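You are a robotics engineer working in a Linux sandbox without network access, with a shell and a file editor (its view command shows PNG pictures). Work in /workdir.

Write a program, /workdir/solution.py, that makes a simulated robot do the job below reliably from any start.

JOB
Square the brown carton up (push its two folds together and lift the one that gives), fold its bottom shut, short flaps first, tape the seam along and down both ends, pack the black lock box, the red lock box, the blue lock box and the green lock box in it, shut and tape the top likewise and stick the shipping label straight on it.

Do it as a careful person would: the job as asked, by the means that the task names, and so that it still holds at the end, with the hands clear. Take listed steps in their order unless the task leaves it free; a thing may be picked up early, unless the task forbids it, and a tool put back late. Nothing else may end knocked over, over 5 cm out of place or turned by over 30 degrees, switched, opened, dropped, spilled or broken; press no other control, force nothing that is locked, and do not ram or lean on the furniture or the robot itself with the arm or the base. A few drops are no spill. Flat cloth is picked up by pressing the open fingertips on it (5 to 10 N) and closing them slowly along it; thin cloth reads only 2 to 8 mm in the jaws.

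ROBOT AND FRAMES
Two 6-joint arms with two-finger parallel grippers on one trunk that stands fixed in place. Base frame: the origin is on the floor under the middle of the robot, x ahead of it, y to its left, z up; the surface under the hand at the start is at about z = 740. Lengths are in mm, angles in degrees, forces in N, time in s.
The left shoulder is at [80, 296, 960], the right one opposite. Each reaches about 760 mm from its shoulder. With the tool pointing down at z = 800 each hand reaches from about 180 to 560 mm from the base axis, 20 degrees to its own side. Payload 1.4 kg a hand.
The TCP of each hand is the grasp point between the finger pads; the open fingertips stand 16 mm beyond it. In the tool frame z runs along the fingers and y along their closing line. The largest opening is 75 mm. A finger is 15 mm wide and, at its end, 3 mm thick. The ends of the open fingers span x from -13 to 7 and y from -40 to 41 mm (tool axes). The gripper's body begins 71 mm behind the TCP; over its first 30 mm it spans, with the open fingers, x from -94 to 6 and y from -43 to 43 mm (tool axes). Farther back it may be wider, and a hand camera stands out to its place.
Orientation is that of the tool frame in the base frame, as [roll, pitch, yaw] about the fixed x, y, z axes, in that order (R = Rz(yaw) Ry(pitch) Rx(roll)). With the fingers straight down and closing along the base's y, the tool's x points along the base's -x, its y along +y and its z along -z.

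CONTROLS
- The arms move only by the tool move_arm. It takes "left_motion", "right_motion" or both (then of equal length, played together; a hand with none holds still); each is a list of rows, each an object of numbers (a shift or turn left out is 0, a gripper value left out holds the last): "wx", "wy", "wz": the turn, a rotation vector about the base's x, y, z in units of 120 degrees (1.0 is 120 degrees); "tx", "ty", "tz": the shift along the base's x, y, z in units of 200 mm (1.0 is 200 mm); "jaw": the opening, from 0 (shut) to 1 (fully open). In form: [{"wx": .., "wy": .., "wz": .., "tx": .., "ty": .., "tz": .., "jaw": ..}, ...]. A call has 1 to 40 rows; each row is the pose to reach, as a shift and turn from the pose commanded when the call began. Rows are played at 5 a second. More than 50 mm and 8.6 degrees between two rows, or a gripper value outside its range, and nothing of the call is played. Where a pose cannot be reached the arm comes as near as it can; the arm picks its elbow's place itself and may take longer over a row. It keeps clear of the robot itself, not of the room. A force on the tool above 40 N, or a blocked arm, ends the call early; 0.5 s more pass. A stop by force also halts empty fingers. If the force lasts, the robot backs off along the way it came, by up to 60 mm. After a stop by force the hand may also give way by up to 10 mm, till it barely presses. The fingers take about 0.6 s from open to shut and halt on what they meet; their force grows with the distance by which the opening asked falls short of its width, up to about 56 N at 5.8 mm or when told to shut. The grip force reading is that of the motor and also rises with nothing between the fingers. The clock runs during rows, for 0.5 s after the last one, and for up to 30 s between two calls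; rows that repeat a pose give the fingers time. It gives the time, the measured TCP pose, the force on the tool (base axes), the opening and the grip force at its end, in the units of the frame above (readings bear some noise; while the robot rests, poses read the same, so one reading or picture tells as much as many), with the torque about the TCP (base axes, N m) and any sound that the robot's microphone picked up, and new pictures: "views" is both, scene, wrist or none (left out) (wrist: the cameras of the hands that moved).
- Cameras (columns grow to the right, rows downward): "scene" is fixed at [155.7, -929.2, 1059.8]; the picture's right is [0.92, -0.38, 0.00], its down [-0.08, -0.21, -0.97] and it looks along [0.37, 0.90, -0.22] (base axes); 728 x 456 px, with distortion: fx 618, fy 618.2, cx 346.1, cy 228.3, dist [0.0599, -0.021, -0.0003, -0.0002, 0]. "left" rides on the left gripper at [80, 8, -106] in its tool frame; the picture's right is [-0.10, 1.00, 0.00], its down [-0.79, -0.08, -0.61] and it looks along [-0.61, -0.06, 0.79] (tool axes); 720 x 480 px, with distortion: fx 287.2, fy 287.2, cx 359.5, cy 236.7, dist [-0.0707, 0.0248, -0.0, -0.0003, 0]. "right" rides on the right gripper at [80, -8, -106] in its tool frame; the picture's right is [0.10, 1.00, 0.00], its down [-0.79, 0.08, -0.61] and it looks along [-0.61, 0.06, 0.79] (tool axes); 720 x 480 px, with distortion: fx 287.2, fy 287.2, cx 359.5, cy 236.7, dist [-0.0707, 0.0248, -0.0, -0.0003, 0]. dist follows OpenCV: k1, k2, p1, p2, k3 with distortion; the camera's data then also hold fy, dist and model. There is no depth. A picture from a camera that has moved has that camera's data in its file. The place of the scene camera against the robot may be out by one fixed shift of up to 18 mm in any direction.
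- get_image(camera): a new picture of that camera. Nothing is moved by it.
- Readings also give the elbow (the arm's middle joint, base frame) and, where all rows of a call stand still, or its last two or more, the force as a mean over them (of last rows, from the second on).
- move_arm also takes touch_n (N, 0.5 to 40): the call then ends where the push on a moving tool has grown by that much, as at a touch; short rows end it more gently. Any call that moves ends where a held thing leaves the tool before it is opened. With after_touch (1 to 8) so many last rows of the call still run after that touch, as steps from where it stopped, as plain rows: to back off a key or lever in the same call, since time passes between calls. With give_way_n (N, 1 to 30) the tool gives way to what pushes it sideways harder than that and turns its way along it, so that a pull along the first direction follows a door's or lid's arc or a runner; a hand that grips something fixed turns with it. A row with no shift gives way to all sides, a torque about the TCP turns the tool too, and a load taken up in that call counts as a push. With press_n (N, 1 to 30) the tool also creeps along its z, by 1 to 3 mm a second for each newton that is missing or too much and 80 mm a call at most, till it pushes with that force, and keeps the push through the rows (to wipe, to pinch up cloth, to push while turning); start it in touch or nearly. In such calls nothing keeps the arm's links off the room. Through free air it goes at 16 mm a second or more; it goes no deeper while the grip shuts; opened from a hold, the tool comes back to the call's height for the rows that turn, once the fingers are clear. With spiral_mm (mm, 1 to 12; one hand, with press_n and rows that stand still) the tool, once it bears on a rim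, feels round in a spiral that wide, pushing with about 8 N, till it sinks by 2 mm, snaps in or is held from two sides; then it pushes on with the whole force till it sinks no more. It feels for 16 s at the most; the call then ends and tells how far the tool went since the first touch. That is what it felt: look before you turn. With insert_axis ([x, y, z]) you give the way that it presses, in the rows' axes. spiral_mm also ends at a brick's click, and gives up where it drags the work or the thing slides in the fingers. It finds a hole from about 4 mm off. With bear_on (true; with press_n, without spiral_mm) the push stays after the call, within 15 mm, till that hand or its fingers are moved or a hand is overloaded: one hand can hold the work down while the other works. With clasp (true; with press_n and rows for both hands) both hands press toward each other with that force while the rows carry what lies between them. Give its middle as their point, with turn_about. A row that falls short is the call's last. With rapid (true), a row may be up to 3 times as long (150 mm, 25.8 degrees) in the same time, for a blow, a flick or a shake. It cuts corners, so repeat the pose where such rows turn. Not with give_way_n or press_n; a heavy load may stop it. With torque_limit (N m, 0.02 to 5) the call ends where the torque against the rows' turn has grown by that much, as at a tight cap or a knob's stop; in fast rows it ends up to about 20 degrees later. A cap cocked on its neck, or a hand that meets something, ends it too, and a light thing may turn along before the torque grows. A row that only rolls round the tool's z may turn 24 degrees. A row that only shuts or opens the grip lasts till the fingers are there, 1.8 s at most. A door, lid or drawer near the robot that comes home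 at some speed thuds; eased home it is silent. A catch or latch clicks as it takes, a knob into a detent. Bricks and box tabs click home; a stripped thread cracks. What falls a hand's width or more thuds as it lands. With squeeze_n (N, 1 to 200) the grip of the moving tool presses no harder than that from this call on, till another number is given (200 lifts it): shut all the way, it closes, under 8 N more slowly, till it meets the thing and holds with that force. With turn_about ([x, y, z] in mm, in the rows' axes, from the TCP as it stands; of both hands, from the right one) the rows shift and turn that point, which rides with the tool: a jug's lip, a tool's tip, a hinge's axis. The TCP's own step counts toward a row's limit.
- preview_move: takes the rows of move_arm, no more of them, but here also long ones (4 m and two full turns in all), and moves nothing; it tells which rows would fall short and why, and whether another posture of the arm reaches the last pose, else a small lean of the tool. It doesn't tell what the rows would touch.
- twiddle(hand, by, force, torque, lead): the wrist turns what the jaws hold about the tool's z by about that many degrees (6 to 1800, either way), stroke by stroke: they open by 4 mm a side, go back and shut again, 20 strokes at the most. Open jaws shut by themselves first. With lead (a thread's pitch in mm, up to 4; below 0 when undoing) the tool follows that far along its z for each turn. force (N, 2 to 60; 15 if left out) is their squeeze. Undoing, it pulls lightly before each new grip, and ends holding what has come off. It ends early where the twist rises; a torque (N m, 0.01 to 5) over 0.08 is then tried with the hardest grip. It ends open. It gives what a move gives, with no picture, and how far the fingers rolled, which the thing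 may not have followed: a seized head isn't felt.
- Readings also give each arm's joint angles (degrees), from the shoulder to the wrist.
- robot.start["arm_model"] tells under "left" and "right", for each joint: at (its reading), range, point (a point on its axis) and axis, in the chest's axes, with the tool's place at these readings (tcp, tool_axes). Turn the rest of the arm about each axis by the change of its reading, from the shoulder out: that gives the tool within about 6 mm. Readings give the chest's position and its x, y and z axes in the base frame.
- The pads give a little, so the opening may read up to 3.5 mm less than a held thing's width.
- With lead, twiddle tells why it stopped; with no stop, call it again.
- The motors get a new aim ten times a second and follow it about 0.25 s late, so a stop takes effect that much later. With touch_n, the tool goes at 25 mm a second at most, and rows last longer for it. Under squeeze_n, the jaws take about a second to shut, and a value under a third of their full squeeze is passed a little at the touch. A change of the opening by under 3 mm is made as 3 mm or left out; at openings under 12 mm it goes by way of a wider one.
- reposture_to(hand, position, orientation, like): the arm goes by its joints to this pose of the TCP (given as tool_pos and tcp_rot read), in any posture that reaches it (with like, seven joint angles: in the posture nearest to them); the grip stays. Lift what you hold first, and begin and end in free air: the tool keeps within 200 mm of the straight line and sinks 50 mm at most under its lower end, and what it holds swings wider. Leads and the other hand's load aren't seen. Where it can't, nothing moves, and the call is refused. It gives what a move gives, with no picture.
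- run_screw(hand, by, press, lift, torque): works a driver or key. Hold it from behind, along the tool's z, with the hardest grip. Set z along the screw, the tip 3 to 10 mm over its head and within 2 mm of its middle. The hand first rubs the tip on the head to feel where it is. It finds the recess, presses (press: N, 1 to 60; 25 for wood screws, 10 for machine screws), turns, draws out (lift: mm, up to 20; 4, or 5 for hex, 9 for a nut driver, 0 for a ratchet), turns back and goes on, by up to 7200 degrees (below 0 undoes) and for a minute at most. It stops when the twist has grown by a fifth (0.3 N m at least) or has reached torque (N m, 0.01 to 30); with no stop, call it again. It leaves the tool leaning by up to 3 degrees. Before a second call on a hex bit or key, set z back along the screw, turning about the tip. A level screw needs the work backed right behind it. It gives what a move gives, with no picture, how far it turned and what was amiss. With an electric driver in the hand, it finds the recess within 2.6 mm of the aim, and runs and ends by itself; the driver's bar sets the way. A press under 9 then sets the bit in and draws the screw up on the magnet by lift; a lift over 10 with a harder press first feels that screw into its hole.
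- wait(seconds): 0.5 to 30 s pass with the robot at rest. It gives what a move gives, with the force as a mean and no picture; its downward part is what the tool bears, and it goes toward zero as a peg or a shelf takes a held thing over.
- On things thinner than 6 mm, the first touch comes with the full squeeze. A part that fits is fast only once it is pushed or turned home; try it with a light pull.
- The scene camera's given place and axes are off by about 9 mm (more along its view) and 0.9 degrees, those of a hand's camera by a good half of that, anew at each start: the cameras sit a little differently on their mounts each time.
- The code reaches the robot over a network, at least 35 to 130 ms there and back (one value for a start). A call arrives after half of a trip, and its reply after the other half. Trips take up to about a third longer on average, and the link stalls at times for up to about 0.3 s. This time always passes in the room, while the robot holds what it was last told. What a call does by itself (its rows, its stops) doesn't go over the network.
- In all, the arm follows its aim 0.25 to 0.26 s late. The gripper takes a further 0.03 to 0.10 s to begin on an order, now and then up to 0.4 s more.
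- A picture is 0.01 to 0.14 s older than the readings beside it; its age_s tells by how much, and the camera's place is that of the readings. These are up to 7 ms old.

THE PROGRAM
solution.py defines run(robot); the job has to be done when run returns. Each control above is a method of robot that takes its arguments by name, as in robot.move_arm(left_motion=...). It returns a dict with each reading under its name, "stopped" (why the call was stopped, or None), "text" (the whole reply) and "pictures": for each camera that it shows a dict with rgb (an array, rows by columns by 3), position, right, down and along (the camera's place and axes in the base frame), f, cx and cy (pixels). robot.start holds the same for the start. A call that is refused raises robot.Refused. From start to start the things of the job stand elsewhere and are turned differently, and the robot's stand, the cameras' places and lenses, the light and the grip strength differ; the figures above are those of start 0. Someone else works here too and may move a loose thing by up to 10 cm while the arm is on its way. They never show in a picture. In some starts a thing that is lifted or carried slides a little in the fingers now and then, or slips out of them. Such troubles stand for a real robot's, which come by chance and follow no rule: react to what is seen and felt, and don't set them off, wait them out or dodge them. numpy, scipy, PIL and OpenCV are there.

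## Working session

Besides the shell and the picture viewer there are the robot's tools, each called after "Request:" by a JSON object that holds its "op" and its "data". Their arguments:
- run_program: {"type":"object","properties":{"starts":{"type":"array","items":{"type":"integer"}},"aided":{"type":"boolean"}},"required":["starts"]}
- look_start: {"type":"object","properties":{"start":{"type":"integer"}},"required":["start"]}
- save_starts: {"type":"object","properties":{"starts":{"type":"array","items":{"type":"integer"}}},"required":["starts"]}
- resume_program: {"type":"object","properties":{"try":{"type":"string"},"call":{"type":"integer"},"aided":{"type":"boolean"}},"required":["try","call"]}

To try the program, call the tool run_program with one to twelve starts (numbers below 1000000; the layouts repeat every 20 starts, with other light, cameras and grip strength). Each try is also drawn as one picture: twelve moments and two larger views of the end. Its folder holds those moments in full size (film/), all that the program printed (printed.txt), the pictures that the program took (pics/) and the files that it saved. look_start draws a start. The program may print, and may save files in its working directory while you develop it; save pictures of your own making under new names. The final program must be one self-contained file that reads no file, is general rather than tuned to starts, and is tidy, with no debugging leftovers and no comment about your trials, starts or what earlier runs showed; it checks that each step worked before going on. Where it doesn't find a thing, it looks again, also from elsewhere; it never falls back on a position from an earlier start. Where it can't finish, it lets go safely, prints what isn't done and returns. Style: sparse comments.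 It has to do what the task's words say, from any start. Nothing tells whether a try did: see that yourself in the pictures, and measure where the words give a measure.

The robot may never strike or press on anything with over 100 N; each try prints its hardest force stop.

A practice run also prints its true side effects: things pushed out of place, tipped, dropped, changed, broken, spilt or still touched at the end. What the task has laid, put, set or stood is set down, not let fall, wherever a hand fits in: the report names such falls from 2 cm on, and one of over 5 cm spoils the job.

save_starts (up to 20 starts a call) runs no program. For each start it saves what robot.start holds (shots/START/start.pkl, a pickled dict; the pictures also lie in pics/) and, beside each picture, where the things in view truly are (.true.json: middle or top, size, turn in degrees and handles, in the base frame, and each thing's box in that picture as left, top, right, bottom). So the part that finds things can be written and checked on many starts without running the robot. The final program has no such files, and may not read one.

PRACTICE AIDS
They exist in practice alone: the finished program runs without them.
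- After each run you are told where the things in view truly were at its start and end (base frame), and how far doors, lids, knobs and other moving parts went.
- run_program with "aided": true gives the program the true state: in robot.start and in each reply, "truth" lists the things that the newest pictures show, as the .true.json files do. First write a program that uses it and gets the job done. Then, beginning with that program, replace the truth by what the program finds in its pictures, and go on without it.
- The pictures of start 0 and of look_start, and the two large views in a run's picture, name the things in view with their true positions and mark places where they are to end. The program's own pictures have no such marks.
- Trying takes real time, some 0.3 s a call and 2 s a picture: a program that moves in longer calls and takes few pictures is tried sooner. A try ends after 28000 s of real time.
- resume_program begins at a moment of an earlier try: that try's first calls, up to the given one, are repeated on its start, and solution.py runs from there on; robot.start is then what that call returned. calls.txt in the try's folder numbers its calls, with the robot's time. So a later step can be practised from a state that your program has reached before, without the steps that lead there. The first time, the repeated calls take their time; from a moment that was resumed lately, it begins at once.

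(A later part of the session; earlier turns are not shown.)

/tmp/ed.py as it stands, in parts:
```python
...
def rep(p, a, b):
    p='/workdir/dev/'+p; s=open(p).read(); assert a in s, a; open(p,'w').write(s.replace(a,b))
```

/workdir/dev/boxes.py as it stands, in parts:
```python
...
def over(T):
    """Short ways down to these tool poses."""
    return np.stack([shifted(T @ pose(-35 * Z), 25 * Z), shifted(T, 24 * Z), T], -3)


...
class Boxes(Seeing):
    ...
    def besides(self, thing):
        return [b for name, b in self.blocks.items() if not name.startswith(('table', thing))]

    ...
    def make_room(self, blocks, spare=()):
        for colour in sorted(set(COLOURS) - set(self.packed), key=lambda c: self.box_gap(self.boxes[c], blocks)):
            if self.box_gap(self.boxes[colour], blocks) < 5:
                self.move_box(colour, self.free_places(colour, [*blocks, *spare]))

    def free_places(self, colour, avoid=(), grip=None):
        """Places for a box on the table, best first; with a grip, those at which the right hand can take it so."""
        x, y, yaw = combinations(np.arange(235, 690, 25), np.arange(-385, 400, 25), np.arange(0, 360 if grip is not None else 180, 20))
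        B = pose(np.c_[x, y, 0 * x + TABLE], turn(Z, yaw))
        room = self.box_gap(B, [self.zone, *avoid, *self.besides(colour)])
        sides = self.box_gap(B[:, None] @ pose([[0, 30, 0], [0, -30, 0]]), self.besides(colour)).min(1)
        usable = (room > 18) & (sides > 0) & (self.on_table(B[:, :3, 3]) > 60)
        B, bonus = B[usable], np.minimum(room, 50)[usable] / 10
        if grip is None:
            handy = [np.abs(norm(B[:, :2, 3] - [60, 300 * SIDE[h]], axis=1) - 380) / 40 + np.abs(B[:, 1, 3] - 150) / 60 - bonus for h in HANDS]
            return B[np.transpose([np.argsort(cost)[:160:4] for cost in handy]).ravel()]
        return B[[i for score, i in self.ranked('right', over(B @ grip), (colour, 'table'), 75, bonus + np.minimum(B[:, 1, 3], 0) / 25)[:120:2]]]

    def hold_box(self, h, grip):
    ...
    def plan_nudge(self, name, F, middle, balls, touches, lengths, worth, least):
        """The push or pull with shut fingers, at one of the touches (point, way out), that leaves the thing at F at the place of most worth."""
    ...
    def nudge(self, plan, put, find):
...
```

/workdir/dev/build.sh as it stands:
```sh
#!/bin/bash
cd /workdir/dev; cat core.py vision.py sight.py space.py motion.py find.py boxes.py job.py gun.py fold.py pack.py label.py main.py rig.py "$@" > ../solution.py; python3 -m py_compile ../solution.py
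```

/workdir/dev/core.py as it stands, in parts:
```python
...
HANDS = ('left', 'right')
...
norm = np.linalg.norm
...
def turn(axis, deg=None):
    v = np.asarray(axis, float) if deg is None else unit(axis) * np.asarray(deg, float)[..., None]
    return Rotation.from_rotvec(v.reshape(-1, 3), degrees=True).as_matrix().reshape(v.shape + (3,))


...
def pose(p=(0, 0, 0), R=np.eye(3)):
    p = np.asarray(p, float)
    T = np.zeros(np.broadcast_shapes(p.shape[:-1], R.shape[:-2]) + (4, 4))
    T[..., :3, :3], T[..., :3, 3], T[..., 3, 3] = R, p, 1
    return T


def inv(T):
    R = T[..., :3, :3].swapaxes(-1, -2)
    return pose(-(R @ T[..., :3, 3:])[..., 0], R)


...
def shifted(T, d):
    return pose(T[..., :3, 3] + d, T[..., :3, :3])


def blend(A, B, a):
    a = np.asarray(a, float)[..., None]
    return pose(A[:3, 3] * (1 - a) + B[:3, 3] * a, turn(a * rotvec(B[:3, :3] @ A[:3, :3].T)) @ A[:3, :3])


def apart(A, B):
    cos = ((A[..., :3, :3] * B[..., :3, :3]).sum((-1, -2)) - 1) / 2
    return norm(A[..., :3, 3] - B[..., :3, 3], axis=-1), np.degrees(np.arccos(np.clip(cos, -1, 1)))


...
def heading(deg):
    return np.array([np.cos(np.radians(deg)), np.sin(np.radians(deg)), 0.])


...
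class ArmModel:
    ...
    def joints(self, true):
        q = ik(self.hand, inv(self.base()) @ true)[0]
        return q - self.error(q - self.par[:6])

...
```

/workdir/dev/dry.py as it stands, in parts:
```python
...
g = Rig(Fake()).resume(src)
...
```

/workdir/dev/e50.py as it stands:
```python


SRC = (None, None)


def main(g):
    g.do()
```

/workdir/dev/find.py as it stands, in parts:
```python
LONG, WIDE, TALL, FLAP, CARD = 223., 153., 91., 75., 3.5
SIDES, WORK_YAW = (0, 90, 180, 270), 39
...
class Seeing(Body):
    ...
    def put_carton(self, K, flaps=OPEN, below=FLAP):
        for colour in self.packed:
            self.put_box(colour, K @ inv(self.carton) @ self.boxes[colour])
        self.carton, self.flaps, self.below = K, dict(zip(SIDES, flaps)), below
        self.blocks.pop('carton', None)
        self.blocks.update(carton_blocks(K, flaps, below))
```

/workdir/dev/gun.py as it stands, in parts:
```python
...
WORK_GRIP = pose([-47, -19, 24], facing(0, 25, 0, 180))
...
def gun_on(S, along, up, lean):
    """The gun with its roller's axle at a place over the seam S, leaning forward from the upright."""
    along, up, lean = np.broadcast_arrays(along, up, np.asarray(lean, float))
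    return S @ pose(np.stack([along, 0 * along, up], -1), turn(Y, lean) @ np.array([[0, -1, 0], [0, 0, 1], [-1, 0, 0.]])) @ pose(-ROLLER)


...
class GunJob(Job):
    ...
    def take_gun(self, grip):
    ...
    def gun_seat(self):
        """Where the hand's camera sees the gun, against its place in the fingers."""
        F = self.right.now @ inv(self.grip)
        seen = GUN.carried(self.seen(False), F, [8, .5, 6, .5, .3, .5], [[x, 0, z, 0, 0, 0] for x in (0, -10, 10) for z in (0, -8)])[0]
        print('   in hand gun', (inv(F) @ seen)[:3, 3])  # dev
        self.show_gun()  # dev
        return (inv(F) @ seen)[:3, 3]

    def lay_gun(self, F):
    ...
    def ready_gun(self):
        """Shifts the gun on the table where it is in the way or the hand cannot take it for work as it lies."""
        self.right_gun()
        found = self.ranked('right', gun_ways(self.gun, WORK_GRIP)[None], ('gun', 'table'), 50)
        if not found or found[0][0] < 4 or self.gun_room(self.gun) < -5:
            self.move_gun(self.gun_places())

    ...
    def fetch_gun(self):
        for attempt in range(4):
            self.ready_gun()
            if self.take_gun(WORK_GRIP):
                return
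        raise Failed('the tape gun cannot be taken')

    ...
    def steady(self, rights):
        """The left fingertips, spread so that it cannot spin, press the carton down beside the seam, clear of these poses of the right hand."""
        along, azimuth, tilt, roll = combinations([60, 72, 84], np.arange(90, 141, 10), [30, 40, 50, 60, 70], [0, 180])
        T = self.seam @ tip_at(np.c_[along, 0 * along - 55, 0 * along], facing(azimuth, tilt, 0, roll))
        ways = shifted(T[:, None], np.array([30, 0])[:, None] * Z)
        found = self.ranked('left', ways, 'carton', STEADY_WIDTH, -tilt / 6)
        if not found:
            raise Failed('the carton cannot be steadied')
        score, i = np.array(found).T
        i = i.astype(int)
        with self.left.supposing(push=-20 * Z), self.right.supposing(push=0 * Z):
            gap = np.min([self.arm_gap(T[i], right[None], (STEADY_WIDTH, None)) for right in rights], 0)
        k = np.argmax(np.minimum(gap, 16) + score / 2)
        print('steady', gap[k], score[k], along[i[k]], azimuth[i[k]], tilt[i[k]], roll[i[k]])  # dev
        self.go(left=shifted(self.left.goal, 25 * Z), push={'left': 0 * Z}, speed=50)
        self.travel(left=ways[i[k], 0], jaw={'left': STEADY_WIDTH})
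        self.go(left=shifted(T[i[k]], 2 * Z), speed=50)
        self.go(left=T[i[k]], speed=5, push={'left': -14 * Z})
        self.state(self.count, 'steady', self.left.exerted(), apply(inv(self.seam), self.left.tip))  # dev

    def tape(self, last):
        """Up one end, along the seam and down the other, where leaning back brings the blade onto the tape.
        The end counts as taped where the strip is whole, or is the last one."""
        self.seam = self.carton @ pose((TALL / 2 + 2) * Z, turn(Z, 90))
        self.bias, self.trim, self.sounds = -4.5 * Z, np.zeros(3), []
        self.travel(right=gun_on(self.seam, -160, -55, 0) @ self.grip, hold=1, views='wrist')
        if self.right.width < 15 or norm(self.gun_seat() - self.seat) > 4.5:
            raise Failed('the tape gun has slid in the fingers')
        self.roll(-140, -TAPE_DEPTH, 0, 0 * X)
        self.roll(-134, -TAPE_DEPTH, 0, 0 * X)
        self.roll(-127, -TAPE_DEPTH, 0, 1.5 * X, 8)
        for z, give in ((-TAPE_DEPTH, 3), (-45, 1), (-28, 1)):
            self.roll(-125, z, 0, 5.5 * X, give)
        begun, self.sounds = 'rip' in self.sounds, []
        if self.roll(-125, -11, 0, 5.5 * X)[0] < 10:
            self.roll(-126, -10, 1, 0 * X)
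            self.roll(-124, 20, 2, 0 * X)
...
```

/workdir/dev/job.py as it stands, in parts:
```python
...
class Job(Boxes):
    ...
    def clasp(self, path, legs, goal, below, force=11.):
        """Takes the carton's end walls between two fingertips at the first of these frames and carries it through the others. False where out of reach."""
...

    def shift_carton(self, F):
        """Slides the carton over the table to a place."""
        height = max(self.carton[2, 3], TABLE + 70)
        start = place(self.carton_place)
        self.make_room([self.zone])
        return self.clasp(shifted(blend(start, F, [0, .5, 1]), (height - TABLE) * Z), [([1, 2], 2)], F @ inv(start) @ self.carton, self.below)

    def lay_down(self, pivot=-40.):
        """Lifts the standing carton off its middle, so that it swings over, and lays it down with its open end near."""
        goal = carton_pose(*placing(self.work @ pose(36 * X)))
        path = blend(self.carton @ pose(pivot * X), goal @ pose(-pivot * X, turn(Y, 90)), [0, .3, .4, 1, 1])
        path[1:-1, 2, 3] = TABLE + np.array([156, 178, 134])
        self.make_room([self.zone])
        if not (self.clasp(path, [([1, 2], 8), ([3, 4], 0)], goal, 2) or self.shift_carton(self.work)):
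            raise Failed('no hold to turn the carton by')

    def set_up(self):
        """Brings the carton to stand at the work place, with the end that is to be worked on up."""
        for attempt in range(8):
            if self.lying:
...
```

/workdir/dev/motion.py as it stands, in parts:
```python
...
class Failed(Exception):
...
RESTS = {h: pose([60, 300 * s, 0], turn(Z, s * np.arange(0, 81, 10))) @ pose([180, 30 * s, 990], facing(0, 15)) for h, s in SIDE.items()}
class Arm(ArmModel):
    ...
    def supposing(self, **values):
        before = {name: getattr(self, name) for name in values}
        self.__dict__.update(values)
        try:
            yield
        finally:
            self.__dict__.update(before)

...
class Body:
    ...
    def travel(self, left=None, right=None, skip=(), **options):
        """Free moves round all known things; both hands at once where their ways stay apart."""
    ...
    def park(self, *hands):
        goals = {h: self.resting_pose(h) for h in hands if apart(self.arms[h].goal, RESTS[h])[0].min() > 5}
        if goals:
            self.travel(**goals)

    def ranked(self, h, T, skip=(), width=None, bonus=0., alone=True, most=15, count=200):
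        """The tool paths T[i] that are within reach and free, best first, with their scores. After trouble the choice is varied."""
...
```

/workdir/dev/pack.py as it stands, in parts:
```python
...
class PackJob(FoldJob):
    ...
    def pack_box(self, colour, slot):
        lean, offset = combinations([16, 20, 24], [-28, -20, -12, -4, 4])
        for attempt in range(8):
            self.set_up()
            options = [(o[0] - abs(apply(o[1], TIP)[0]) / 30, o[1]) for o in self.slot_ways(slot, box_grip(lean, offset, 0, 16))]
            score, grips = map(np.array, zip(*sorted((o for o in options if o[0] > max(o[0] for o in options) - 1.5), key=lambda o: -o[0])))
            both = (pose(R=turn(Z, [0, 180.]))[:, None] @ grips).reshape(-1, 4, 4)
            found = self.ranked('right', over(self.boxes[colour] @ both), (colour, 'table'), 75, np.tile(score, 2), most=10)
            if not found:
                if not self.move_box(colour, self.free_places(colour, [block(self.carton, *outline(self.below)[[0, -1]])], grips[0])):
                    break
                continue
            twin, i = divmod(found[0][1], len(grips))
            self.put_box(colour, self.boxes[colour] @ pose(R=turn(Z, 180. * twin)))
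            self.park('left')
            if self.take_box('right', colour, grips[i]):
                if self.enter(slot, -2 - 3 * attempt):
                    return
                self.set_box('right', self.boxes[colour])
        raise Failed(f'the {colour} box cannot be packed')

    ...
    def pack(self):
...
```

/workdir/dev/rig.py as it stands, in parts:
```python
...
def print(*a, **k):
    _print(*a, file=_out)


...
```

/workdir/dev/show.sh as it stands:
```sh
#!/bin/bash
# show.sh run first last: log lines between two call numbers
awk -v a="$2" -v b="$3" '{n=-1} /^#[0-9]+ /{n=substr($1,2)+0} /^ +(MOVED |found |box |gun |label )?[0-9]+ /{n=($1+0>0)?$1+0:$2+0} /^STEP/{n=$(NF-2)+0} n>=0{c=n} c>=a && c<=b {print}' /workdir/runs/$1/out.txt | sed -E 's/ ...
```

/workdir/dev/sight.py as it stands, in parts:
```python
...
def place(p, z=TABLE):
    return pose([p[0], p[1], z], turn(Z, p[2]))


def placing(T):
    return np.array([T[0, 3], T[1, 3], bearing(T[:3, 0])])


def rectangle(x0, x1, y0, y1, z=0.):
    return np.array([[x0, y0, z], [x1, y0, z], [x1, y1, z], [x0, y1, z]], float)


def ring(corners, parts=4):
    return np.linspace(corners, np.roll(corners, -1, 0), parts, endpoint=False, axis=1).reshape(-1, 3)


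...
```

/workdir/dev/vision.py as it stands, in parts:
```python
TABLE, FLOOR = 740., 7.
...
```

```bash
cd /workdir; W=150 dev/show.sh 085_start258 238 270 | grep -v "^#.*heard: rip" | sed 's/bias.*slid/slid/' | head -50
```

```text
 238 -100 20 4 F [-0.2 -0.1 -0.3] err [1.6 -2.1 1.9] slid -2.4 K [411 -158.5 861.2] yaw 31.1 rb=90
 239 -98 13 5 F [-0.1 -0.3 -2.1] err [0.9 2.8 -1.6] slid -2.3 K [411 -158.5 861.2] yaw 31.1 rb=90
#240 | l [387.4 -118.7 908.9] err [-2.5 -3.2 -0.8] F [-1.1 2.4 -19.2] w 39.5 | r [462.7 -244.5 914.8] err [-4.3 0.3 -0.4] F [0.9 0.4 -7] w 21.8 heard:
 240 -98 12 5 F [-0.1 -1 -7] err [1 1.6 0.9] slid -2.3 K [411.9 -158.1 861.2] yaw 31.0 rb=90
#241 | l [387.4 -118.7 908.9] err [-2.5 -3.2 -0.8] F [-1.1 2.4 -19.2] w 39.5 | r [459.5 -232.1 915] err [3.3 -7 -1.1] F [-0.1 0.5 -6] w 21.8 heard: ri
 241 -75 12 7 F [0.5 -0.1 -6] err [-9.7 -2 0.2] slid -2.3 K [411.9 -158.1 861.2] yaw 31.0 rb=90
#242 | l [387.3 -118.6 908.9] err [-2.5 -3.1 -0.7] F [-1.1 2.4 -19.2] w 39.5 | r [441.5 -206 914.9] err [2.3 -6.6 -1.4] F [-0.1 0.5 -6] w 21.8 heard: 
 242 -50 12 8 F [0.4 -0.2 -6] err [-3.2 -0.2 -0.1] slid -2.1 K [411.9 -158.1 861.2] yaw 31.0 rb=90
#243 | l [387.3 -118.5 908.9] err [-2.5 -3.1 -0.7] F [-1.1 2.3 -19.3] w 39.5 | r [433 -191.7 915] err [2.8 -6.8 -1.1] F [-0.3 0.4 -5.8] w 21.8 heard: 
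 243 -35 12 9 F [0.5 0 -5.8] err [-1.7 -0.3 0.2] slid -2.0 K [411.9 -158.1 861.2] yaw 31.0 rb=90
#244 | l [387.3 -118.5 908.9] err [-2.5 -3.1 -0.7] F [-1.1 2.4 -19.3] w 39.5 | r [423.1 -177.1 914.9] err [1.4 -5.8 -1.4] F [-0.1 0.4 -5.9] w 21.8 hea
 244 -20 12 10 F [0.4 -0.1 -5.9] err [1 0.5 -0.2] slid -2.0 K [411.9 -158 861.2] yaw 31.0 rb=90
steady 14.46 -2.22 60 120 70 180
 248 steady [-2.1 1.9 -16] [58.1 -55.7 20.7] K [411 -158.5 861.2] yaw 31.1 rb=90
#249 | l [431 -80.4 929.4] err [2.2 -0.7 21.4] F [-1.9 1.4 -22.3] w 35.3 | r [406.8 -151.7 914.8] err [0.1 -5.7 -1.3] F [-0.7 0.2 -4.8] w 21.8 heard: 
 249 10 12 17 F [0.5 0.5 -4.8] err [0.9 1.2 -0] slid -1.8 K [411 -158.5 861.6] yaw 31.1 rb=90
#250 | l [430.9 -80.4 929.3] err [2.1 -0.7 21.3] F [-1.9 1.5 -22.2] w 35.6 | r [393.1 -127.8 914.9] err [1.2 -7.5 -1.2] F [-1.1 0.3 -4.9] w 21.8 heard
 250 40 12 24 F [0.9 0.8 -4.9] err [-1.6 0.5 0.1] slid -1.7 K [411 -158.5 861.6] yaw 31.1 rb=90
#251 | l [430.7 -80.2 929.2] err [1.9 -0.5 21.2] F [-2 1.5 -22.3] w 35.6 | r [377.3 -101.7 915.3] err [1.2 -8.1 -1] F [-2.1 0.4 -4.1] w 21.8 heard: ri
 251 70 12 32 F [1.4 1.6 -4.1] err [-1.4 0.5 0.3] slid -1.5 K [410.9 -158.2 861.9] yaw 31.0 rb=90
 252 96 12 38 F [0.7 0.7 -5.6] err [0.9 -0.7 0.6] slid -0.8 K [410 -157.7 862.3] yaw 31.1 rb=90
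 253 108 17 42 F [0.1 0.1 0.4] err [6.8 -2.1 -0.4] slid -0.5 K [410 -157.5 862.6] yaw 31.0 rb=90
 254 135 14 44 F [0.1 0.3 0.3] err [2.5 -0.6 1] slid -0.4 K [410 -157.3 862.8] yaw 31.1 rb=90
 255 136 -11 46 F [-0.1 -0.3 0.4] err [2.9 -1.3 2.5] slid -0.5 K [409.9 -157.2 862.9] yaw 31.1 rb=90
 256 126 -11 47 F [-1.5 -0.3 0.3] err [-1.3 0 -1.2] slid 0.6 K [410.5 -156.9 863.9] yaw 32.2 rb=90
 MOVED 257 brown carton [44 -15 0] 15 90
#257 | l [425.9 -80.3 927] err [-2.8 -0.6 19.1] F [-4.5 2.9 -22.1] w 35.3 | r [348.4 -66.4 893.6] err [0.6 -14.3 0.5] F [2.5 -4.1 0.8] w 21.8 heard: r
 257 125 -11 47 F [-4.8 0 0.8] err [-13.5 6.8 0.7] slid 1.0 K [441.5 -157.1 864.1] yaw 47.0 bt=-4 rb=90
 MOVED 258 brown carton [11 -2 -1] 3 90
 258 125 -28 47 F [-5.3 -0.8 0] err [-15.1 4.7 4.9] slid 0.0 K [449.3 -156.6 863.2] yaw 50.2 bt=-4 rb=90
#259 | l [427.2 -81 927.3] err [-1.5 -1.4 19.3] F [-4.6 3.1 -22.2] w 35.3 | r [355.8 -68.6 862.6] err [-0.3 -16.1 6.9] F [4.8 -4.7 -1.3] w 21.8 heard:
 259 125 -45 47 F [-6.5 -1.7 -1.3] err [-13.9 1.6 3.7] slid -0.4 K [451.5 -156.3 863.1] yaw 51.0 bt=-4 rb=90
#260 | l [427.4 -80.9 927.3] err [-1.3 -1.2 19.4] F [-5.4 3.9 -21.9] w 35.3 | r [357.3 -68.9 844.1] err [-0.9 -14.9 7.6] F [5.9 -5.1 -2.3] w 21.8 hear
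 260 125 -62 47 F [-7.5 -2.4 -2.3] err [-13 0.5 2.2] slid -0.3 K [453.4 -156.2 862.8] yaw 51.8 bt=-4 rb=90
 MOVED 261 brown carton [14 -2 -1] 4 90
 261 125 -62 41 F [-6.7 -2.9 -3.8] err [-12.5 -0.9 1.8] slid -1.8 K [463.5 -154.5 861.3] yaw 55.8 bt=-4 rb=90
 262 135 -62 41 F [0.5 -0.1 0.3] err [-7.9 -4.4 -6.1] slid -1.0 K [462.8 -154.5 861.8] yaw 55.7 bt=-4 rb=90
```

```bash
cd /workdir; for f in runs/08[15]_start*/out.txt runs/07[89]_start*/out.txt; do grep -A1 "^steady" $f | grep -v "^--" | paste - - | awk -v f=$(echo $f | cut -c6-17) '{print f, $0}' | sed -E 's/([0-9]\.[0-9])[0-9]{3,}/\1/g; s/ +/ /g; s/K \[.*yaw/yaw/; s/steady//g; s/[a-z]+=[-0-9]+//g' ; done | cut -c1-130; grep -n "def carton_blocks" -A16 dev/*.py | grep -v "^dev/\(e[0-9]\|.*old\)" | cut -d: -f3- | cut -c1-200 | head -3; sed -n '/def carton_blocks/,/^def /p' dev/find.py dev/sight.py
```

```text
081_start227  16.4 -3.9 60 120 60 180	 250  [ -1.5 1. -17.1] [ 59.4 -53.4 14.8] yaw 30.9    
081_start228  18.7 6.6 72 120 50 180	 151  [ -0.5 -1.1 -16. ] [ 69.7 -57.9 7.4] yaw 40.6    
081_start228  16.6 8.3 84 100 40 180	 366  [ -0.2 -0.5 -15.6] [ 81.5 -55.8 4.7] yaw 42.9       
081_start229  19.1 6.6 72 120 50 180	 148  [ -0. 0.2 -15.2] [ 70.9 -53.3 6.4] yaw 42.1    
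081_start229  18.9 6.6 72 120 50 180	 365  [ 0.2 -0.1 -14.9] [ 70.9 -54.4 4.9] yaw 37.7       
081_start230  18.5 6.6 72 120 50 180	 252  [ -0.2 0.1 -15.5] [ 71.5 -53.3 6.7] yaw 34.2    
081_start230  16.4 6.6 84 120 50 180	 472  [ -0.1 0.4 -15.2] [ 83.4 -52.8 5.9] yaw 38.8       
081_start232  21.5 6.6 72 110 50 180	 136  [ -0.4 -0.1 -15.7] [ 71.7 -53.9 7.1] yaw 46.8     
081_start232  16.2 6.6 72 110 50 180	 347  [ -0.1 0.4 -15.1] [ 72. -52.7 5.9] yaw 40.0        
081_start233  16.6 6.6 84 120 50 180	 130  [ -0.2 0.3 -15.3] [ 80.9 -54.3 6.9] yaw 42.0    
081_start234  15.6 8.3 72 110 40 180	 153  [ 0.1 0.1 -15.5] [ 72.4 -52.1 5.2] yaw 42.4    
081_start235  15.5 8.1 72 110 40 180	 136  [ 0.1 -0.1 -15.3] [ 72.5 -52.9 5.4] yaw 44.7    
081_start235  16.9 6.6 72 120 50 180	 358  [ 0.3 -0.4 -15.4] [ 73.8 -52.4 6.1] yaw 38.7       
081_start236  15.6 8.2 72 110 40 180	 150  [ -0.1 0.1 -15.4] [ 70.9 -53.3 5.7] yaw 44.9    
081_start236  17.5 6.6 60 110 50 180	 349  [ -0.1 0. -15.1] [ 55.5 -55.9 6.3] yaw 39.8      
081_start237  17.4 6.6 72 110 50 180	 136  [ 0.2 -0. -15.3] [ 70.6 -53.4 6.8] yaw 46.1    
081_start237  16.0 8.3 60 110 40 180	 365  [ -0. 0.5 -14.8] [ 59.6 -52.4 4.4] yaw 39.0       
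081_start239  19.1 6.6 72 110 50 180	 157  [ 0. 0.5 -14.6] [ 69.6 -53.2 6.1] yaw -132.3     
081_start239  17.6 6.6 72 110 50 180	 216  [ -0.3 0.9 -14.6] [ 70.3 -53.2 6. ] yaw -132.0     
081_start239  19.6 6.6 72 110 50 180	 405  [ -0.6 1. -14.6] [ 67.5 -54.6 5.3] yaw -138.5       
085_start249  15.2 8.3 72 110 40 180	 158  [ 0.5 0. -15.2] [ 71.2 -52.1 5.3] yaw 46.6    
085_start249  15.2 8.3 60 110 40 180	 370  [ 0. -0.2 -15.2] [ 58.8 -54.6 4.2] yaw 40.5       
085_start252  15.5 8.3 72 110 40 180	 148  [ -0.4 -0.2 -15.7] [ 72.5 -53.8 6.7] yaw 47.3    
085_start252  16.9 6.6 72 110 50 180	 367  [ -0.4 -0. -15.4] [ 71.6 -54.3 7.4] yaw 39.3       
085_start253  17.6 6.6 72 120 50 180	 132  [ -0.4 0.3 -15.1] [ 70.2 -54.5 7.4] yaw 42.5    
085_start253  15.9 6.6 72 110 50 180	 334  [ -0.1 0.4 -14.9] [ 69.2 -54.2 6.1] yaw 40.1       
085_start255  18.3 6.6 72 120 50 180	 138  [ 0.5 -0.5 -15.3] [ 72.2 -53.2 6.8] yaw 41.6    
085_start255  18.2 5.0 72 120 60 180	 360  [ -0. -0.4 -15.8] [ 71.8 -54.4 12.2] yaw 37.3       
085_start256  15.4 8.3 84 110 40 180	 153  [ 0.3 0.3 -15.3] [ 82.8 -51.7 6.7] yaw 44.7    
085_start257  17.0 6.6 72 110 50 180	 158  [ 0.2 0.1 -15. ] [ 72.1 -52.9 6.7] yaw 46.2    
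085_start257  15.9 8.3 60 110 40 180	 375  [ -0.7 0.7 -15. ] [ 62.2 -52.6 4.5] yaw 39.8       
085_start258  14.4 -2.2 60 120 70 180	 248  [ -2.1 1.9 -16. ] [ 58.1 -55.7 20.7] yaw 31.1    
085_start259  20.6 5.0 72 110 60 180	 169  [ -0.9 0.9 -15.5] [ 70.4 -54. 12.5] yaw 42.1    
085_start259  15.2 8.3 60 110 40 180	 378  [ 0.4 -0.6 -15.2] [ 58.7 -54.7 4.1] yaw 39.0       
078_start100  18.7 6.6 72 120 50 180	 126  [ 0.2 -0. -15. ] [ 71.9 -53.1 5.8] yaw 39.6    
078_start100  17.9 6.6 72 120 50 180	 352  [ 0.5 0.3 -14.8] [ 75. -50.4 4.5] yaw 42.3       
078_start121  16.8 5.0 72 130 60 180	 126  [ 1.2 -1.5 -15.8] [ 73.2 -52.6 11.8] yaw 42.6    
078_start121  16.2 5.0 72 120 60 180	 341  [ 0.4 -0.3 -16.2] [ 72. -52.6 12.7] yaw 40.0       
078_start142  19.2 6.6 72 110 50 180	 136  [ 0.1 0.2 -15.3] [ 71.7 -52.9 6.7] yaw 43.3    
078_start142  17.2 6.6 72 110 50 180	 347  [ -0.2 0.5 -15.2] [ 71.8 -52.4 6. ] yaw 40.1       
078_start163  16.2 6.6 84 110 50 180	 126  [ -0.5 1. -16.1] [ 84.2 -50.2 7. ] yaw 44.6     
078_start163  16.7 6.6 84 110 50 180	#355 .7 (1679) | l [ 409.6 -109.1 856.4] err [-0.7 3.2 -4.9] F [-0.3 0. 0.8] w 39.6 | r [ 447
078_start184  16.4 6.6 72 120 50 180	 130  [ 0.8 -0.4 -15.5] [ 72.1 -51.7 7.5] yaw 43.0    
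078_start184  16.4 8.3 72 100 40 180	 472  [ -0.2 0. -15.8] [ 71.8 -52.7 5.3] yaw 38.8      
078_start206  15.6 8.3 72 110 40 180	 176  [ 0.3 -0.2 -15.5] [ 71.3 -52.8 7. ] yaw 41.3    
def carton_blocks(K, flaps, below):


def carton_blocks(K, flaps, below):
    blocks = {'carton inside': block(K, [-WIDE / 2, -LONG / 2, -TALL / 2 - below], [WIDE / 2, LONG / 2, TALL / 2])}
    for side, angle in zip(SIDES, flaps):
        half = (LONG if side % 180 == 0 else WIDE) / 2
        blocks[f'carton wall {side}'] = block(K @ flap_pose(side, 0), [-2, -half, -TALL - below], [2, half, 0])
        blocks[f'carton flap {side:03}'] = block(K @ flap_pose(side, angle), [-2, 2 - half, 0], [2, half - 2, FLAP])
    return blocks


def carton_shape(lying, below, shut=False):
```

```bash
cd /workdir/dev; cat find.py; sed -n '/^def outline/,/^def /p;/^def place(/,/^def /p;/^def placing/,/^def /p;/^def ring/,/^def /p;/^def rectangle/,/^def /p' sight.py vision.py | grep -v '^$' | head -40
```

```text
LONG, WIDE, TALL, FLAP, CARD = 223., 153., 91., 75., 3.5
SIDES, WORK_YAW = (0, 90, 180, 270), 39
OPEN, SHUT = (0, 0, 0, 0), (90, 90, 90, 90)


def carton_pose(x, y, yaw, height=None):
    """The middle of the carton's walls, z toward the end that is worked on: standing, or (no height) lying with that end toward the robot."""
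    if height is None:
        return pose([x, y, TABLE + (WIDE + CARD) / 2], turn(Z, yaw) @ turn(Y, -90))
    return pose([x, y, TABLE + height], turn(Z, yaw))


def flap_pose(side, angle):
    """A flap's frame in the carton's: origin on its crease, z toward its edge, x outward. Side is the wall's bearing."""
    across, up = (WIDE / 2, TALL / 2) if side % 180 == 0 else (LONG / 2, TALL / 2 - CARD)
    return pose(R=turn(Z, side)) @ pose([across, 0, up], turn(-Y, angle))


def outline(below):
    return np.transpose(combinations([-WIDE / 2 - 2, WIDE / 2 + 2], [-LONG / 2 - 2, LONG / 2 + 2], [-TALL / 2 - below, TALL / 2 + FLAP]))


def carton_blocks(K, flaps, below):
    blocks = {'carton inside': block(K, [-WIDE / 2, -LONG / 2, -TALL / 2 - below], [WIDE / 2, LONG / 2, TALL / 2])}
    for side, angle in zip(SIDES, flaps):
        half = (LONG if side % 180 == 0 else WIDE) / 2
        blocks[f'carton wall {side}'] = block(K @ flap_pose(side, 0), [-2, -half, -TALL - below], [2, half, 0])
        blocks[f'carton flap {side:03}'] = block(K @ flap_pose(side, angle), [-2, 2 - half, 0], [2, half - 2, FLAP])
    return blocks


def carton_shape(lying, below, shut=False):
    """Values: x, y, yaw, how far the walls are out of square, and the angles of the four flaps."""
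    def faces(p):
        c, s = np.cos(np.radians(p[3])), np.sin(np.radians(p[3]))
        out = []
        for side, angle in zip(SIDES, p[4:]):
            half, F = (LONG if side % 180 == 0 else WIDE) / 2, flap_pose(side, 0)
            low = F[2, 3] + TALL / 2 + below - CARD * (side % 180 > 0 and below == FLAP)
            out += [apply(F, rectangle(-low, 0, -half - 1.5, half + 1.5, CARD / 2)[:, ::-1]),
                    apply(flap_pose(side, angle), rectangle(0, FLAP, 2 - half, half - 2, CARD / 2 * shut)[:, ::-1])]
        K = shifted(carton_pose(*p[:3]), (c - 1) * WIDE / 2 * Z) if lying else carton_pose(*p[:3], TALL / 2 + below)
        return apply(K, np.array(out) @ np.array([[c, s, 0], Y, Z]))
    return Shape(faces, [like_card], 12, [30, 30, 15, 15 if lying else 3 if below == FLAP else .5] + [2 if shut else 12] * 4)


LOOKS = ((330, 330, 1010, 0, 12, 0, 0), (300, 400, 1000, 40, 15, 0, 0), (330, 300, 980, -50, 20, 0, 0), (400, 330, 950, -75, 40, 0, 0),
         (380, 200, 930, -17, 5, 0, 100), (430, 200, 980, -20, 30, -25, 0), (500, 100, 940, -24, 45, 0, 90), (380, 60, 960, -30, 20, 10, 0),
         (320, 120, 1030, -10, 30, 0, 0), (420, 120, 960, 35, 25, 0, 0), (370, 40, 920, -40, 5, 0, -100), (480, 40, 940, -32, 45, 0, -90),
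         (330, 240, 920, 0, 25, -30, 0), (370, 440, 990, 25, 5, 0, 0), (190, 530, 1020, 55, 2, 0, 0))
BOX = np.array([95., 56., 36.])
COLOURS = ('black', 'red', 'blue', 'green')


class Seeing(Body):
    """Knows where the things are, and looks for them."""

    def __init__(self, robot):
        super().__init__(robot)
        self.carton, self.taped, self.packed = None, 0, []

    def seen(self, past_load=True):
        views = [self.view(h) for h in HANDS if h in self.reply.get('pictures', {})]
        for view in views:
            arm, other = self.arms[view.hand], self.other(view.hand)
            view.hide_balls(*other.balls(other.now))
            if past_load:
                view.hide_balls(apply(arm.now, arm.held[:, :3]), arm.held[:, 3] + 6)
        return views

    def sweep(self, looks):
        views = []
        for i in range(len(looks)):
            goals = {}
            for h, k in (('right', i), ('left', (i + len(looks) // 2) % len(looks))):
                x, y, z, yaw, tilt, side, roll = looks[k]
                s = SIDE[h]
                T = pose([60, 300 * s, 0], turn(Z, -s * np.arange(0, 81, 4))) @ pose([x - 60, (y - 300) * s, z], facing(yaw * s, tilt, side * s, roll * s))
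                goals[h] = T[np.argmax(block_gap(*self.arms[h].balls(T, 0), *self.blocks['wall']) > 5)]
            self.travel(**goals, hold=2, jaw={h: 0 for h in HANDS}, views='wrist')
            views += self.seen()
        return views

    def survey(self):
        """Pictures of the table from many sides, which also tell how the arms truly stand."""
        self.blocks['unknown'] = block(pose(), [-500, -900, 0], [900, 900, TABLE + 110])
        self.blocks['wall'] = block(pose(), [-500, 410, 0], [1500, 900, 2000])
        views = self.seen()
        for looks in (LOOKS, np.add(LOOKS, [-25, 10, -10, 8, 5, 0, 0])[::2]):
            views += self.sweep(looks)
            missing = self.take_stock(views) if calibrate(views, self.arms) else ['table']
            if not missing:
                del self.blocks['unknown']
                self.find_gun()
                self.home = self.gun
                return views
        raise Failed('not found: ' + ', '.join(missing))

    def take_stock(self, views):
        def found(shape, z, middle, span, turns, least, count=1):
            plan = Plan(views, TABLE + z)
            fits = [shape.fit([plan], p) for p in shape.search([plan], np.array(middle, float), span, turns, count)]
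            return [p for p, share, length in sorted(fits, key=lambda f: f[2]) if share > least], plan

        self.top = table_outline(Plan(views, TABLE, 3.))
        corners = cv2.approxPolyDP(self.top, 15, True)[:, 0].astype(float)
        for a, b in zip(corners, np.roll(corners, -1, 0)):
            if norm(b - a) > 200 and abs(wrap(bearing(b - a) - 160)) < 45:
                self.blocks['wall'] = block(place([*a, bearing(b - a)]), [-1500, -500, 0], [1500, -8, 2000])
        self.boxes, self.label, self.flat, self.gun = {}, None, None, None
        for p in found(LABEL_TOP, 75, [540, 80, -90], (320, 400), np.arange(-90, 90, 7.5), .85, 2)[0]:
            self.put_label(place(p))
        places, plan = found(BOX_TOP, 36, [480, 60, 0], (340, 420), np.arange(0, 180, 7.5), .85, 8)
        for p in places:
            if self.label is None or norm(p[:2] - self.label[:2, 3]) > 75:
                self.put_box(box_colour([plan], place(p)), place(p))
        for p in found(FLAT_CARTON, 10, [420, -80, 0], 240, np.arange(-90, 90, 5), .65)[0]:
            self.put_flat(place(p))
        for p in found(GUN, 52, [350, -400, 0], (350, 300), np.arange(-90, 90, 6), .4, 2)[0]:
            self.put_gun(place(p))
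        some = [v for v in views if v.hand == 'right'][::2]
        p, share, length = LEAFLET.fit(views, LEAFLET.search(some, np.array([680, -320, -110.]), (250, 330), np.arange(-60, 61, 6))[0])
        if share > .4:
            self.blocks['leaflet'] = block(place(p) @ pose(-98 * Y, turn(X, -30)), [-212, 0, -5], [212, 150, 302])
            self.leaflet = place(p)  # dev
        things = {'label': self.label, 'carton': self.flat, 'tape gun': self.gun, **{c + ' box': self.boxes.get(c) for c in COLOURS}}
        return [name for name, F in things.items() if F is None]

    def on_table(self, P):
        """How far inside the table's edge these points lie."""
        corners = self.top[:, 0].astype(float)
        inward = unit(np.roll(corners, -1, 0) - corners) @ [[0, 1], [-1, 0]]
        return (P[..., :2] @ inward.T - (corners * inward).sum(1)).min(-1)

    def watch(self, target, hands=HANDS, far=330., rise=55., swing=0.):
        """Pictures of a point, each from as near to the wanted distance and direction as there is room."""
        azimuth, height, roll, out = combinations(np.arange(-60, 61, 15), np.arange(35, 86, 10), np.arange(-60, 61, 20), [.7, .85, 1, 1.2])
        line, goals = turn(-Y, 17) @ Z, {}
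        for h in hands:
            other, toward = self.other(h), bearing(target - [60, 300 * SIDE[h], 0])
            R = facing(toward + azimuth, 73 - height) @ turn(line, roll)
            T = pose(target, R) @ pose(-far * out[:, None] * line - [80, 8 * SIDE[h], -106])
            bonus = -np.abs(height - rise) / 3 - np.abs(azimuth - swing * SIDE[h]) / 8 - np.abs(roll) / 10 - 20 * np.abs(out - 1)
            with other.supposing(q=other.joints(goals[other.hand]) if goals else other.q):
                goals.update({h: T[i] for score, i in self.ranked(h, T[:, None], (), None, bonus, False, 40, 40)[:1]})
        if not goals:
            return []
        self.travel(**goals, hold=2, views='wrist')
        return self.seen()

    def find(self, name, target, spot, views=(), hands=HANDS, far=330., wide=None):
        """What spot makes of the given pictures or of new ones from several sides; failing that, what wide makes of the table all round."""
        around = [target + 200 * heading(a) for a in range(0, 360, 60)]
        looks = [(spot, None)] + [(spot, (target, hands, far + more, *side)) for more, *side in ((0, 55), (70, 70, 30), (100, 45, -30))]
        for spot, look in looks + [(wide, (p, HANDS, far + 70, 65)) for p in around if wide and self.on_table(p) > 0]:
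            views = self.watch(*look) if look else views
            for some in [views] * bool(views) + [[view] for view in views] * (len(views) > 1):
                found = spot(some)
                if found is not None:
                    return found
        raise Failed(f'the {name} cannot be found')

    def find_flat(self, views=()):
        """Like the other finders: true where the thing is still near the place that it was known at."""
        C, spot = self.flat, lambda views: FLAT_CARTON.spot(views, placing(self.flat), (.75, 450), 150, np.arange(-84, 85, 6))
        self.put_flat(place(self.find('flat carton', apply(C, -75 * Y), spot, views, far=380.)))
        return near(C, self.flat, 12, 4)

    def find_box(self, colour, views=(), hands=HANDS):
        def spot(views, span=130):
            return BOX_TOP.spot(views, placing(B), (.8, 130), span, np.arange(-90, 90, 7.5), lambda p: box_colour(views, place(p)) == colour)

        B = self.boxes[colour]
        self.put_box(colour, place(self.find(colour + ' box', apply(B, 36 * Z), spot, views, hands, wide=lambda views: spot(views, 340))))
        return near(B, self.boxes[colour], 12, 8)

    def find_gun(self, views=()):
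        def spot(views, span=130):
            fits = []
            for shape, rest, least in rests:
                p = shape.spot(views, placing(F), (least, 300), span, np.arange(-180, 180, 6), lambda p: self.on_table(p) > -20)
                if p is not None:
                    p, share, length = shape.fit(views, p)
                    fits.append((share ** 3 * length, place(p) @ rest))
                    if share > .88 and near(F, fits[-1][1], 130, 20):
                        break
            return max(fits, key=lambda f: f[0])[1] if fits else None

        F = self.gun
        rests = sorted(GUN_RESTS, key=lambda r: -r[1][2, :3] @ F[2, :3])
        if not (views and rests[0][0].stays(views, placing(F @ inv(rests[0][1])))):
            self.put_gun(self.find('tape gun', apply(F, [-30, 0, 30]), spot, (), ('right',), 300., lambda views: spot(views, 340)))
        return near(F, self.gun, 10, 5)

    @property
    def overturned(self):
        return self.gun[2, 2] < -.5

    @property
    def lying(self):
        return self.carton[2, 2] < .5

    @property
    def shut(self):
        return min(self.flaps.values()) > 80

    @property
    def carton_place(self):
        return np.array([*self.carton[:2, 3], bearing(self.carton[:3, 1]) - 90])

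    def put_fitted(self, p, lying, below):
        if not lying and abs(wrap(p[2] - WORK_YAW)) > 90:
            p = np.r_[p[:2], p[2] + 180, p[3], np.roll(p[4:], 2)]
        self.shear = p[3]
        self.put_carton(carton_pose(*p[:3], None if lying else TALL / 2 + below), p[4:], below)

    def find_carton(self, views=(), hands=HANDS):
        K, guess = self.carton, [*self.carton_place, self.shear, *self.flaps.values()]
        shape = carton_shape(self.lying, self.below, self.shut)
        self.shape = shape  # dev
        if not (views and shape.stays(views, guess)):
            p = self.find('carton', K[:3, 3], lambda views: shape.spot(views, guess, (.6, 400)), (), hands, 380.)
            self.put_fitted(p, self.lying, self.below)
        return near(K, self.carton, 10, 4)

    def inspect_carton(self):
        """Finds the carton however it may have come to rest and however its flaps stand."""
        below = 2 if self.taped else FLAP
        postures = [(self.lying, self.below, self.flaps.values())] + [(False, below, flaps) for flaps in (OPEN, (0, 70, 0, 70), (45, 80, 45, 80))]
        postures += [] if self.packed else [(True, below, OPEN), (False, FLAP, SHUT)]
        merit = lambda fit: fit[1] ** 2 * fit[2]

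        def spot(views):
            fits = []
            for lying, below, flaps in postures:
                shape = carton_shape(lying, below, min(flaps) > 80)
                p = shape.spot(views, [*self.carton_place, 0, *flaps], (.3, 300), 140)
                fits += [] if p is None else [(*shape.fit(views, p), lying, below)]
            best = max(fits, key=merit, default=(None, 0))
            for k in range(4, 8) if fits else ():
                tries = [np.where(np.arange(8) == k, angle, best[0]) for angle in (0, 22, 45, 68, 90)]
                best = max([best] + [(*carton_shape(*best[3:], min(p[4:]) > 80).fit(views, p), *best[3:]) for p in tries], key=merit)
            print('   inspect', self.count, [(round(f[1], 2), round(f[2])) for f in fits], best)  # dev
            return best if best[1] > .6 else None

        p, share, length, lying, below = self.find('carton', self.carton[:3, 3], spot, far=400.)
        self.put_fitted(p, lying, below)
        self.state()  # dev

    def arrive(self, goals, find, **options):
        """Travels to the goals and looks from there whether the thing to be handled is still in its place."""
        self.travel(**goals, hold=2, views='wrist', **options)
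        if not find(self.seen()):
            return False
        away = {h: T for h, T in goals.items() if not near(self.arms[h].goal, T, 5, 5)}
        if away:
            self.travel(**away, hold=2, views='wrist', **options)
        return True

    def put_box(self, colour, B):
        self.boxes[colour] = B
        self.blocks[colour] = block(B, BOX * [-.5, -.5, 0], BOX * [.5, .5, 1])

    def put_gun(self, F):
        self.gun = F
        self.blocks['gun roll'] = block(F, [-19, -47, 0], [89, 61, 58])
        self.blocks['gun handle'] = block(F, [-153, -31, 0], [0, -7, 48])
        self.blocks['gun head'] = block(F, [60, -64, 0], [154, -20, 58])

    def put_label(self, F):
        self.label = F
        self.blocks['feeder'] = block(F, [-60, -33, 0], [60, 86, 75])
        self.blocks['label'] = block(F, [-38, -57, 72], [38, 57, 76])

    def put_flat(self, C):
        self.flat = C
        self.blocks['carton'] = block(C, [-122, -262, 0], [122, 112, 13])

    def put_carton(self, K, flaps=OPEN, below=FLAP):
        for colour in self.packed:
            self.put_box(colour, K @ inv(self.carton) @ self.boxes[colour])
        self.carton, self.flaps, self.below = K, dict(zip(SIDES, flaps)), below
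        self.blocks.pop('carton', None)
        self.blocks.update(carton_blocks(K, flaps, below))
def place(p, z=TABLE):
    return pose([p[0], p[1], z], turn(Z, p[2]))
def placing(T):
def placing(T):
    return np.array([T[0, 3], T[1, 3], bearing(T[:3, 0])])
def rectangle(x0, x1, y0, y1, z=0.):
def rectangle(x0, x1, y0, y1, z=0.):
    return np.array([[x0, y0, z], [x1, y0, z], [x1, y1, z], [x0, y1, z]], float)
def ring(corners, parts=4):
def ring(corners, parts=4):
    return np.linspace(corners, np.roll(corners, -1, 0), parts, endpoint=False, axis=1).reshape(-1, 3)
def circle(x, y, z, radius):
```

```bash
cd /workdir/dev; cat > /tmp/p.py <<'E'
from ed import *
rep('gun.py','''        for attempt in range(4):
            self.ready_gun()
            if self.take_gun(WORK_GRIP):
                return
        raise''','''        """Brings the gun to the start of the seam. Where it slides in the fingers on the way, it is laid down and taken anew."""
        self.seam = self.carton @ pose((TALL / 2 + 2) * Z, turn(Z, 90))
        for attempt in range(6):
            self.ready_gun()
            if self.take_gun(WORK_GRIP):
                self.travel(right=gun_on(self.seam, -160, -55, 0) @ self.grip, hold=1, views='wrist')
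                if self.right.width < 15:
                    raise Failed('the tape gun has left the fingers')
                if norm(self.gun_seat() - self.seat) < 4.5:
                    return
                self.lay_gun(self.gun)
        raise''')
rep('gun.py','''        self.seam = self.carton @ pose((TALL / 2 + 2) * Z, turn(Z, 90))
        self.bias, self.trim, self.sounds = -4.5 * Z, np.zeros(3), []
        self.travel(right=gun_on(self.seam, -160, -55, 0) @ self.grip, hold=1, views='wrist')
        if self.right.width < 15 or norm(self.gun_seat() - self.seat) > 4.5:
            raise Failed('the tape gun has slid in the fingers')
''','''        self.bias, self.trim, self.sounds = -4.5 * Z, np.zeros(3), []
''')
rep('gun.py',"[30, 40, 50, 60, 70], [0, 180])","[30, 40, 45, 50, 55], [0, 180])")
rep('job.py','''    def shift_carton(self, F):
        """Slides the carton over the table to a place."""
        height = max(self.carton[2, 3], TABLE + 70)
        start = place(self.carton_place)
        self.make_room([self.zone])
        return self.clasp(shifted(blend(start, F, [0, .5, 1]), (height - TABLE) * Z), [([1, 2], 2)], F @ inv(start) @ self.carton, self.below)
''','''    def shift_carton(self, F):
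        """Slides the carton over the table to a place, between both hands or, where they do not reach, with a push toward it."""
        height = max(self.carton[2, 3], TABLE + 70)
        start = place(self.carton_place)
        moved = lambda G, K=self.carton: G @ inv(start) @ K
        self.make_room([self.zone])
        if self.clasp(shifted(blend(start, F, [0, .5, 1]), (height - TABLE) * Z), [([1, 2], 2)], moved(F), self.below):
            return True
        half, top = np.array([WIDE, LONG, 0]) / 2, self.below + TALL + FLAP * (not self.shut)
        walls = ring(rectangle(16 - WIDE / 2, WIDE / 2 - 16, 16 - LONG / 2, LONG / 2 - 16), 8)
        body = np.array([[x, y, z, 18] for x, y in walls[:, :2] for z in np.arange(18, top, 25)])
        touches = np.array([[*(heading(a) + s * heading(a + 90)) * half + max(self.below + 15, 50) * Z, *heading(a)] for a in SIDES for s in (-.75, 0, .75)])
        worth = lambda G: -np.dot(apart(G, F), [.3, 1.2])
        plan = not self.lying and self.plan_nudge('carton', start, 0 * Z, body, touches, [25, 45, 70], worth, worth(start) + 3)
        if plan:
            self.park(*HANDS)
            self.nudge(plan, lambda G: self.put_carton(moved(G), self.flaps.values(), self.below), self.find_carton)
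        return bool(plan)
''')
rep('boxes.py',"if not name.startswith(('table', thing))]","if not name.startswith(('table', thing, *self.packed))]")
rep('boxes.py','''        return B[[i for score, i in self.ranked('right', over(B @ grip), (colour, 'table'), 75, bonus + np.minimum(B[:, 1, 3], 0) / 25)[:120:2]]]
''','''        return B[[i for score, i in self.right_holds(colour, B @ grip, bonus + np.minimum(B[:, 1, 3], 0) / 25)[:120:2]]]

    def right_holds(self, colour, T, bonus, most=15):
        """Ranks tool poses at which the right hand is to take a box while the left arm stands aside."""
        with self.left.supposing(q=self.left.joints(RESTS['left'][3])):
            return self.ranked('right', over(T), (colour, 'table'), 75, bonus, False, most)
''')
rep('pack.py',"self.ranked('right', over(self.boxes[colour] @ both), (colour, 'table'), 75, np.tile(score, 2), most=10)","self.right_holds(colour, self.boxes[colour] @ both, np.tile(score, 2), 10)")
E
PYTHONPATH=. python3 /tmp/p.py; cd ..; dev/build.sh e50.py; cat dev/dr.sh; N=1500 dev/dr.sh 272 "g.do(5,6)" 085_start258;  N=1800 dev/dr.sh 254 "g.do(6,7)" 085_start256
```

```text
#!/bin/bash
# dr.sh call code run...: dry runs, two at a time
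cd /workdir; n=$1; code=$2; shift; shift
printf '%s\n' "$@" | xargs -P 2 -I{} sh -c "timeout 270 python3 dev/dry.py {} $n \"$code\" > /tmp/dry_{}.txt 2>&1"
for r in "$@"; do echo == $r; sed -E 's/([0-9]\.[0-9])[0-9]{4,}/\1/g; s/ +/ /g; s/\[ /[/g; s/\. / /g' /tmp/dry_$r.txt | grep -v "^resumed\|^walls\|in hand" | cut -c1-${W:-150}; done
== 085_start258
STEP 5 turning it over 272 625.3 1
lay 65.75 [(0, 58, 75), (-45, 58, 195)] [(24.0, 869), (21.75, 301)]
stand left (7.8, 0, -45, 90, -20)
DONE 290 671.7
 end 671.7 6
== 085_start256
STEP 6 packing the boxes 254 623.4 1
 aside left 255 [232.1 360.8 990 ]
 TIGHT right 256 26 -10.0
Trouble with packing the boxes: no free way for the right hand to [315 188 834.]
TROUBLE at 256
STEP 6 packing the boxes 263 641.6 1
 aside left 263 [232.1 360.8 990 ]
 TIGHT right 264 26 -10.0
Trouble with packing the boxes: no free way for the right hand to [315 188 834.]
TROUBLE at 264
STEP 6 packing the boxes 271 656.6 2
 aside left 271 [232.1 360.8 990 ]
 TIGHT right 272 26 -10.0
Trouble with packing the boxes: no free way for the right hand to [315 188 834.]
TROUBLE at 272
STEP 6 packing the boxes 279 671.6 3
 aside left 279 [232.1 360.8 990 ]
 TIGHT right 280 26 -10.0
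Trouble with packing the boxes: no free way for the right hand to [315 188 834.]
TROUBLE at 280
STEP 6 packing the boxes 287 687.0 3
 aside left 287 [232.1 360.8 990 ]
 TIGHT right 288 26 -12.0
Trouble with packing the boxes: no free way for the right hand to [311 188 835.]
TROUBLE at 288
Not done: packing the boxes, folding and taping the top, labelling, putting the tape gun back, clearing the hands
 end 702.6 4
```

```bash
cd /workdir; cat > /tmp/c.txt <<'E'
import traceback
try: g.pack()
except Failed: print(traceback.format_exc()[-1300:]); print({c:placing(B) for c,B in g.boxes.items()})
E
N=2500 W=200 dev/dr.sh 254 "exec(open('/tmp/c.txt').read())" 085_start256 | grep -v "^ *\^"; N=1500 dev/dr.sh 279 "g.do(5,6)" 085_start258
```

```text
== 085_start256
 aside left 255 [232.1 360.8 990 ]
 TIGHT right 256 26 -10.0
Traceback (most recent call last):
 File "<string>", line 2, in <module>
 File "<string>", line 2476, in pack
 File "<string>", line 2430, in pack_box
 File "<string>", line 1407, in take_box
 File "<string>", line 1290, in arrive
 File "<string>", line 987, in travel
 File "<string>", line 979, in free_route
 File "<string>", line 925, in route
Failed: no free way for the right hand to [315 188 834.]

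{'black': array([353.3, -131.9, 131.1]), 'green': array([289.2, 88.5, 170.3]), 'blue': array([610.4, 169.1, 61.3]), 'red': array([335.4, 188.1, -0.7])}
 end 627.6 1
== 085_start258
STEP 5 turning it over 279 642.8 1
nudge carton [462.7 -149.9 55.6] 15 [(12.1, 'right', array([441.5, -131.7, 38.7]))]
 TIGHT right 279 13 -9.0
lay 65.75 [(0, 58, 75), (-45, 58, 195)] [(24.0, 869), (21.75, 301)]
stand left (7.8, 0, -45, 90, -20)
DONE 302 703.8
 end 703.8 10
```

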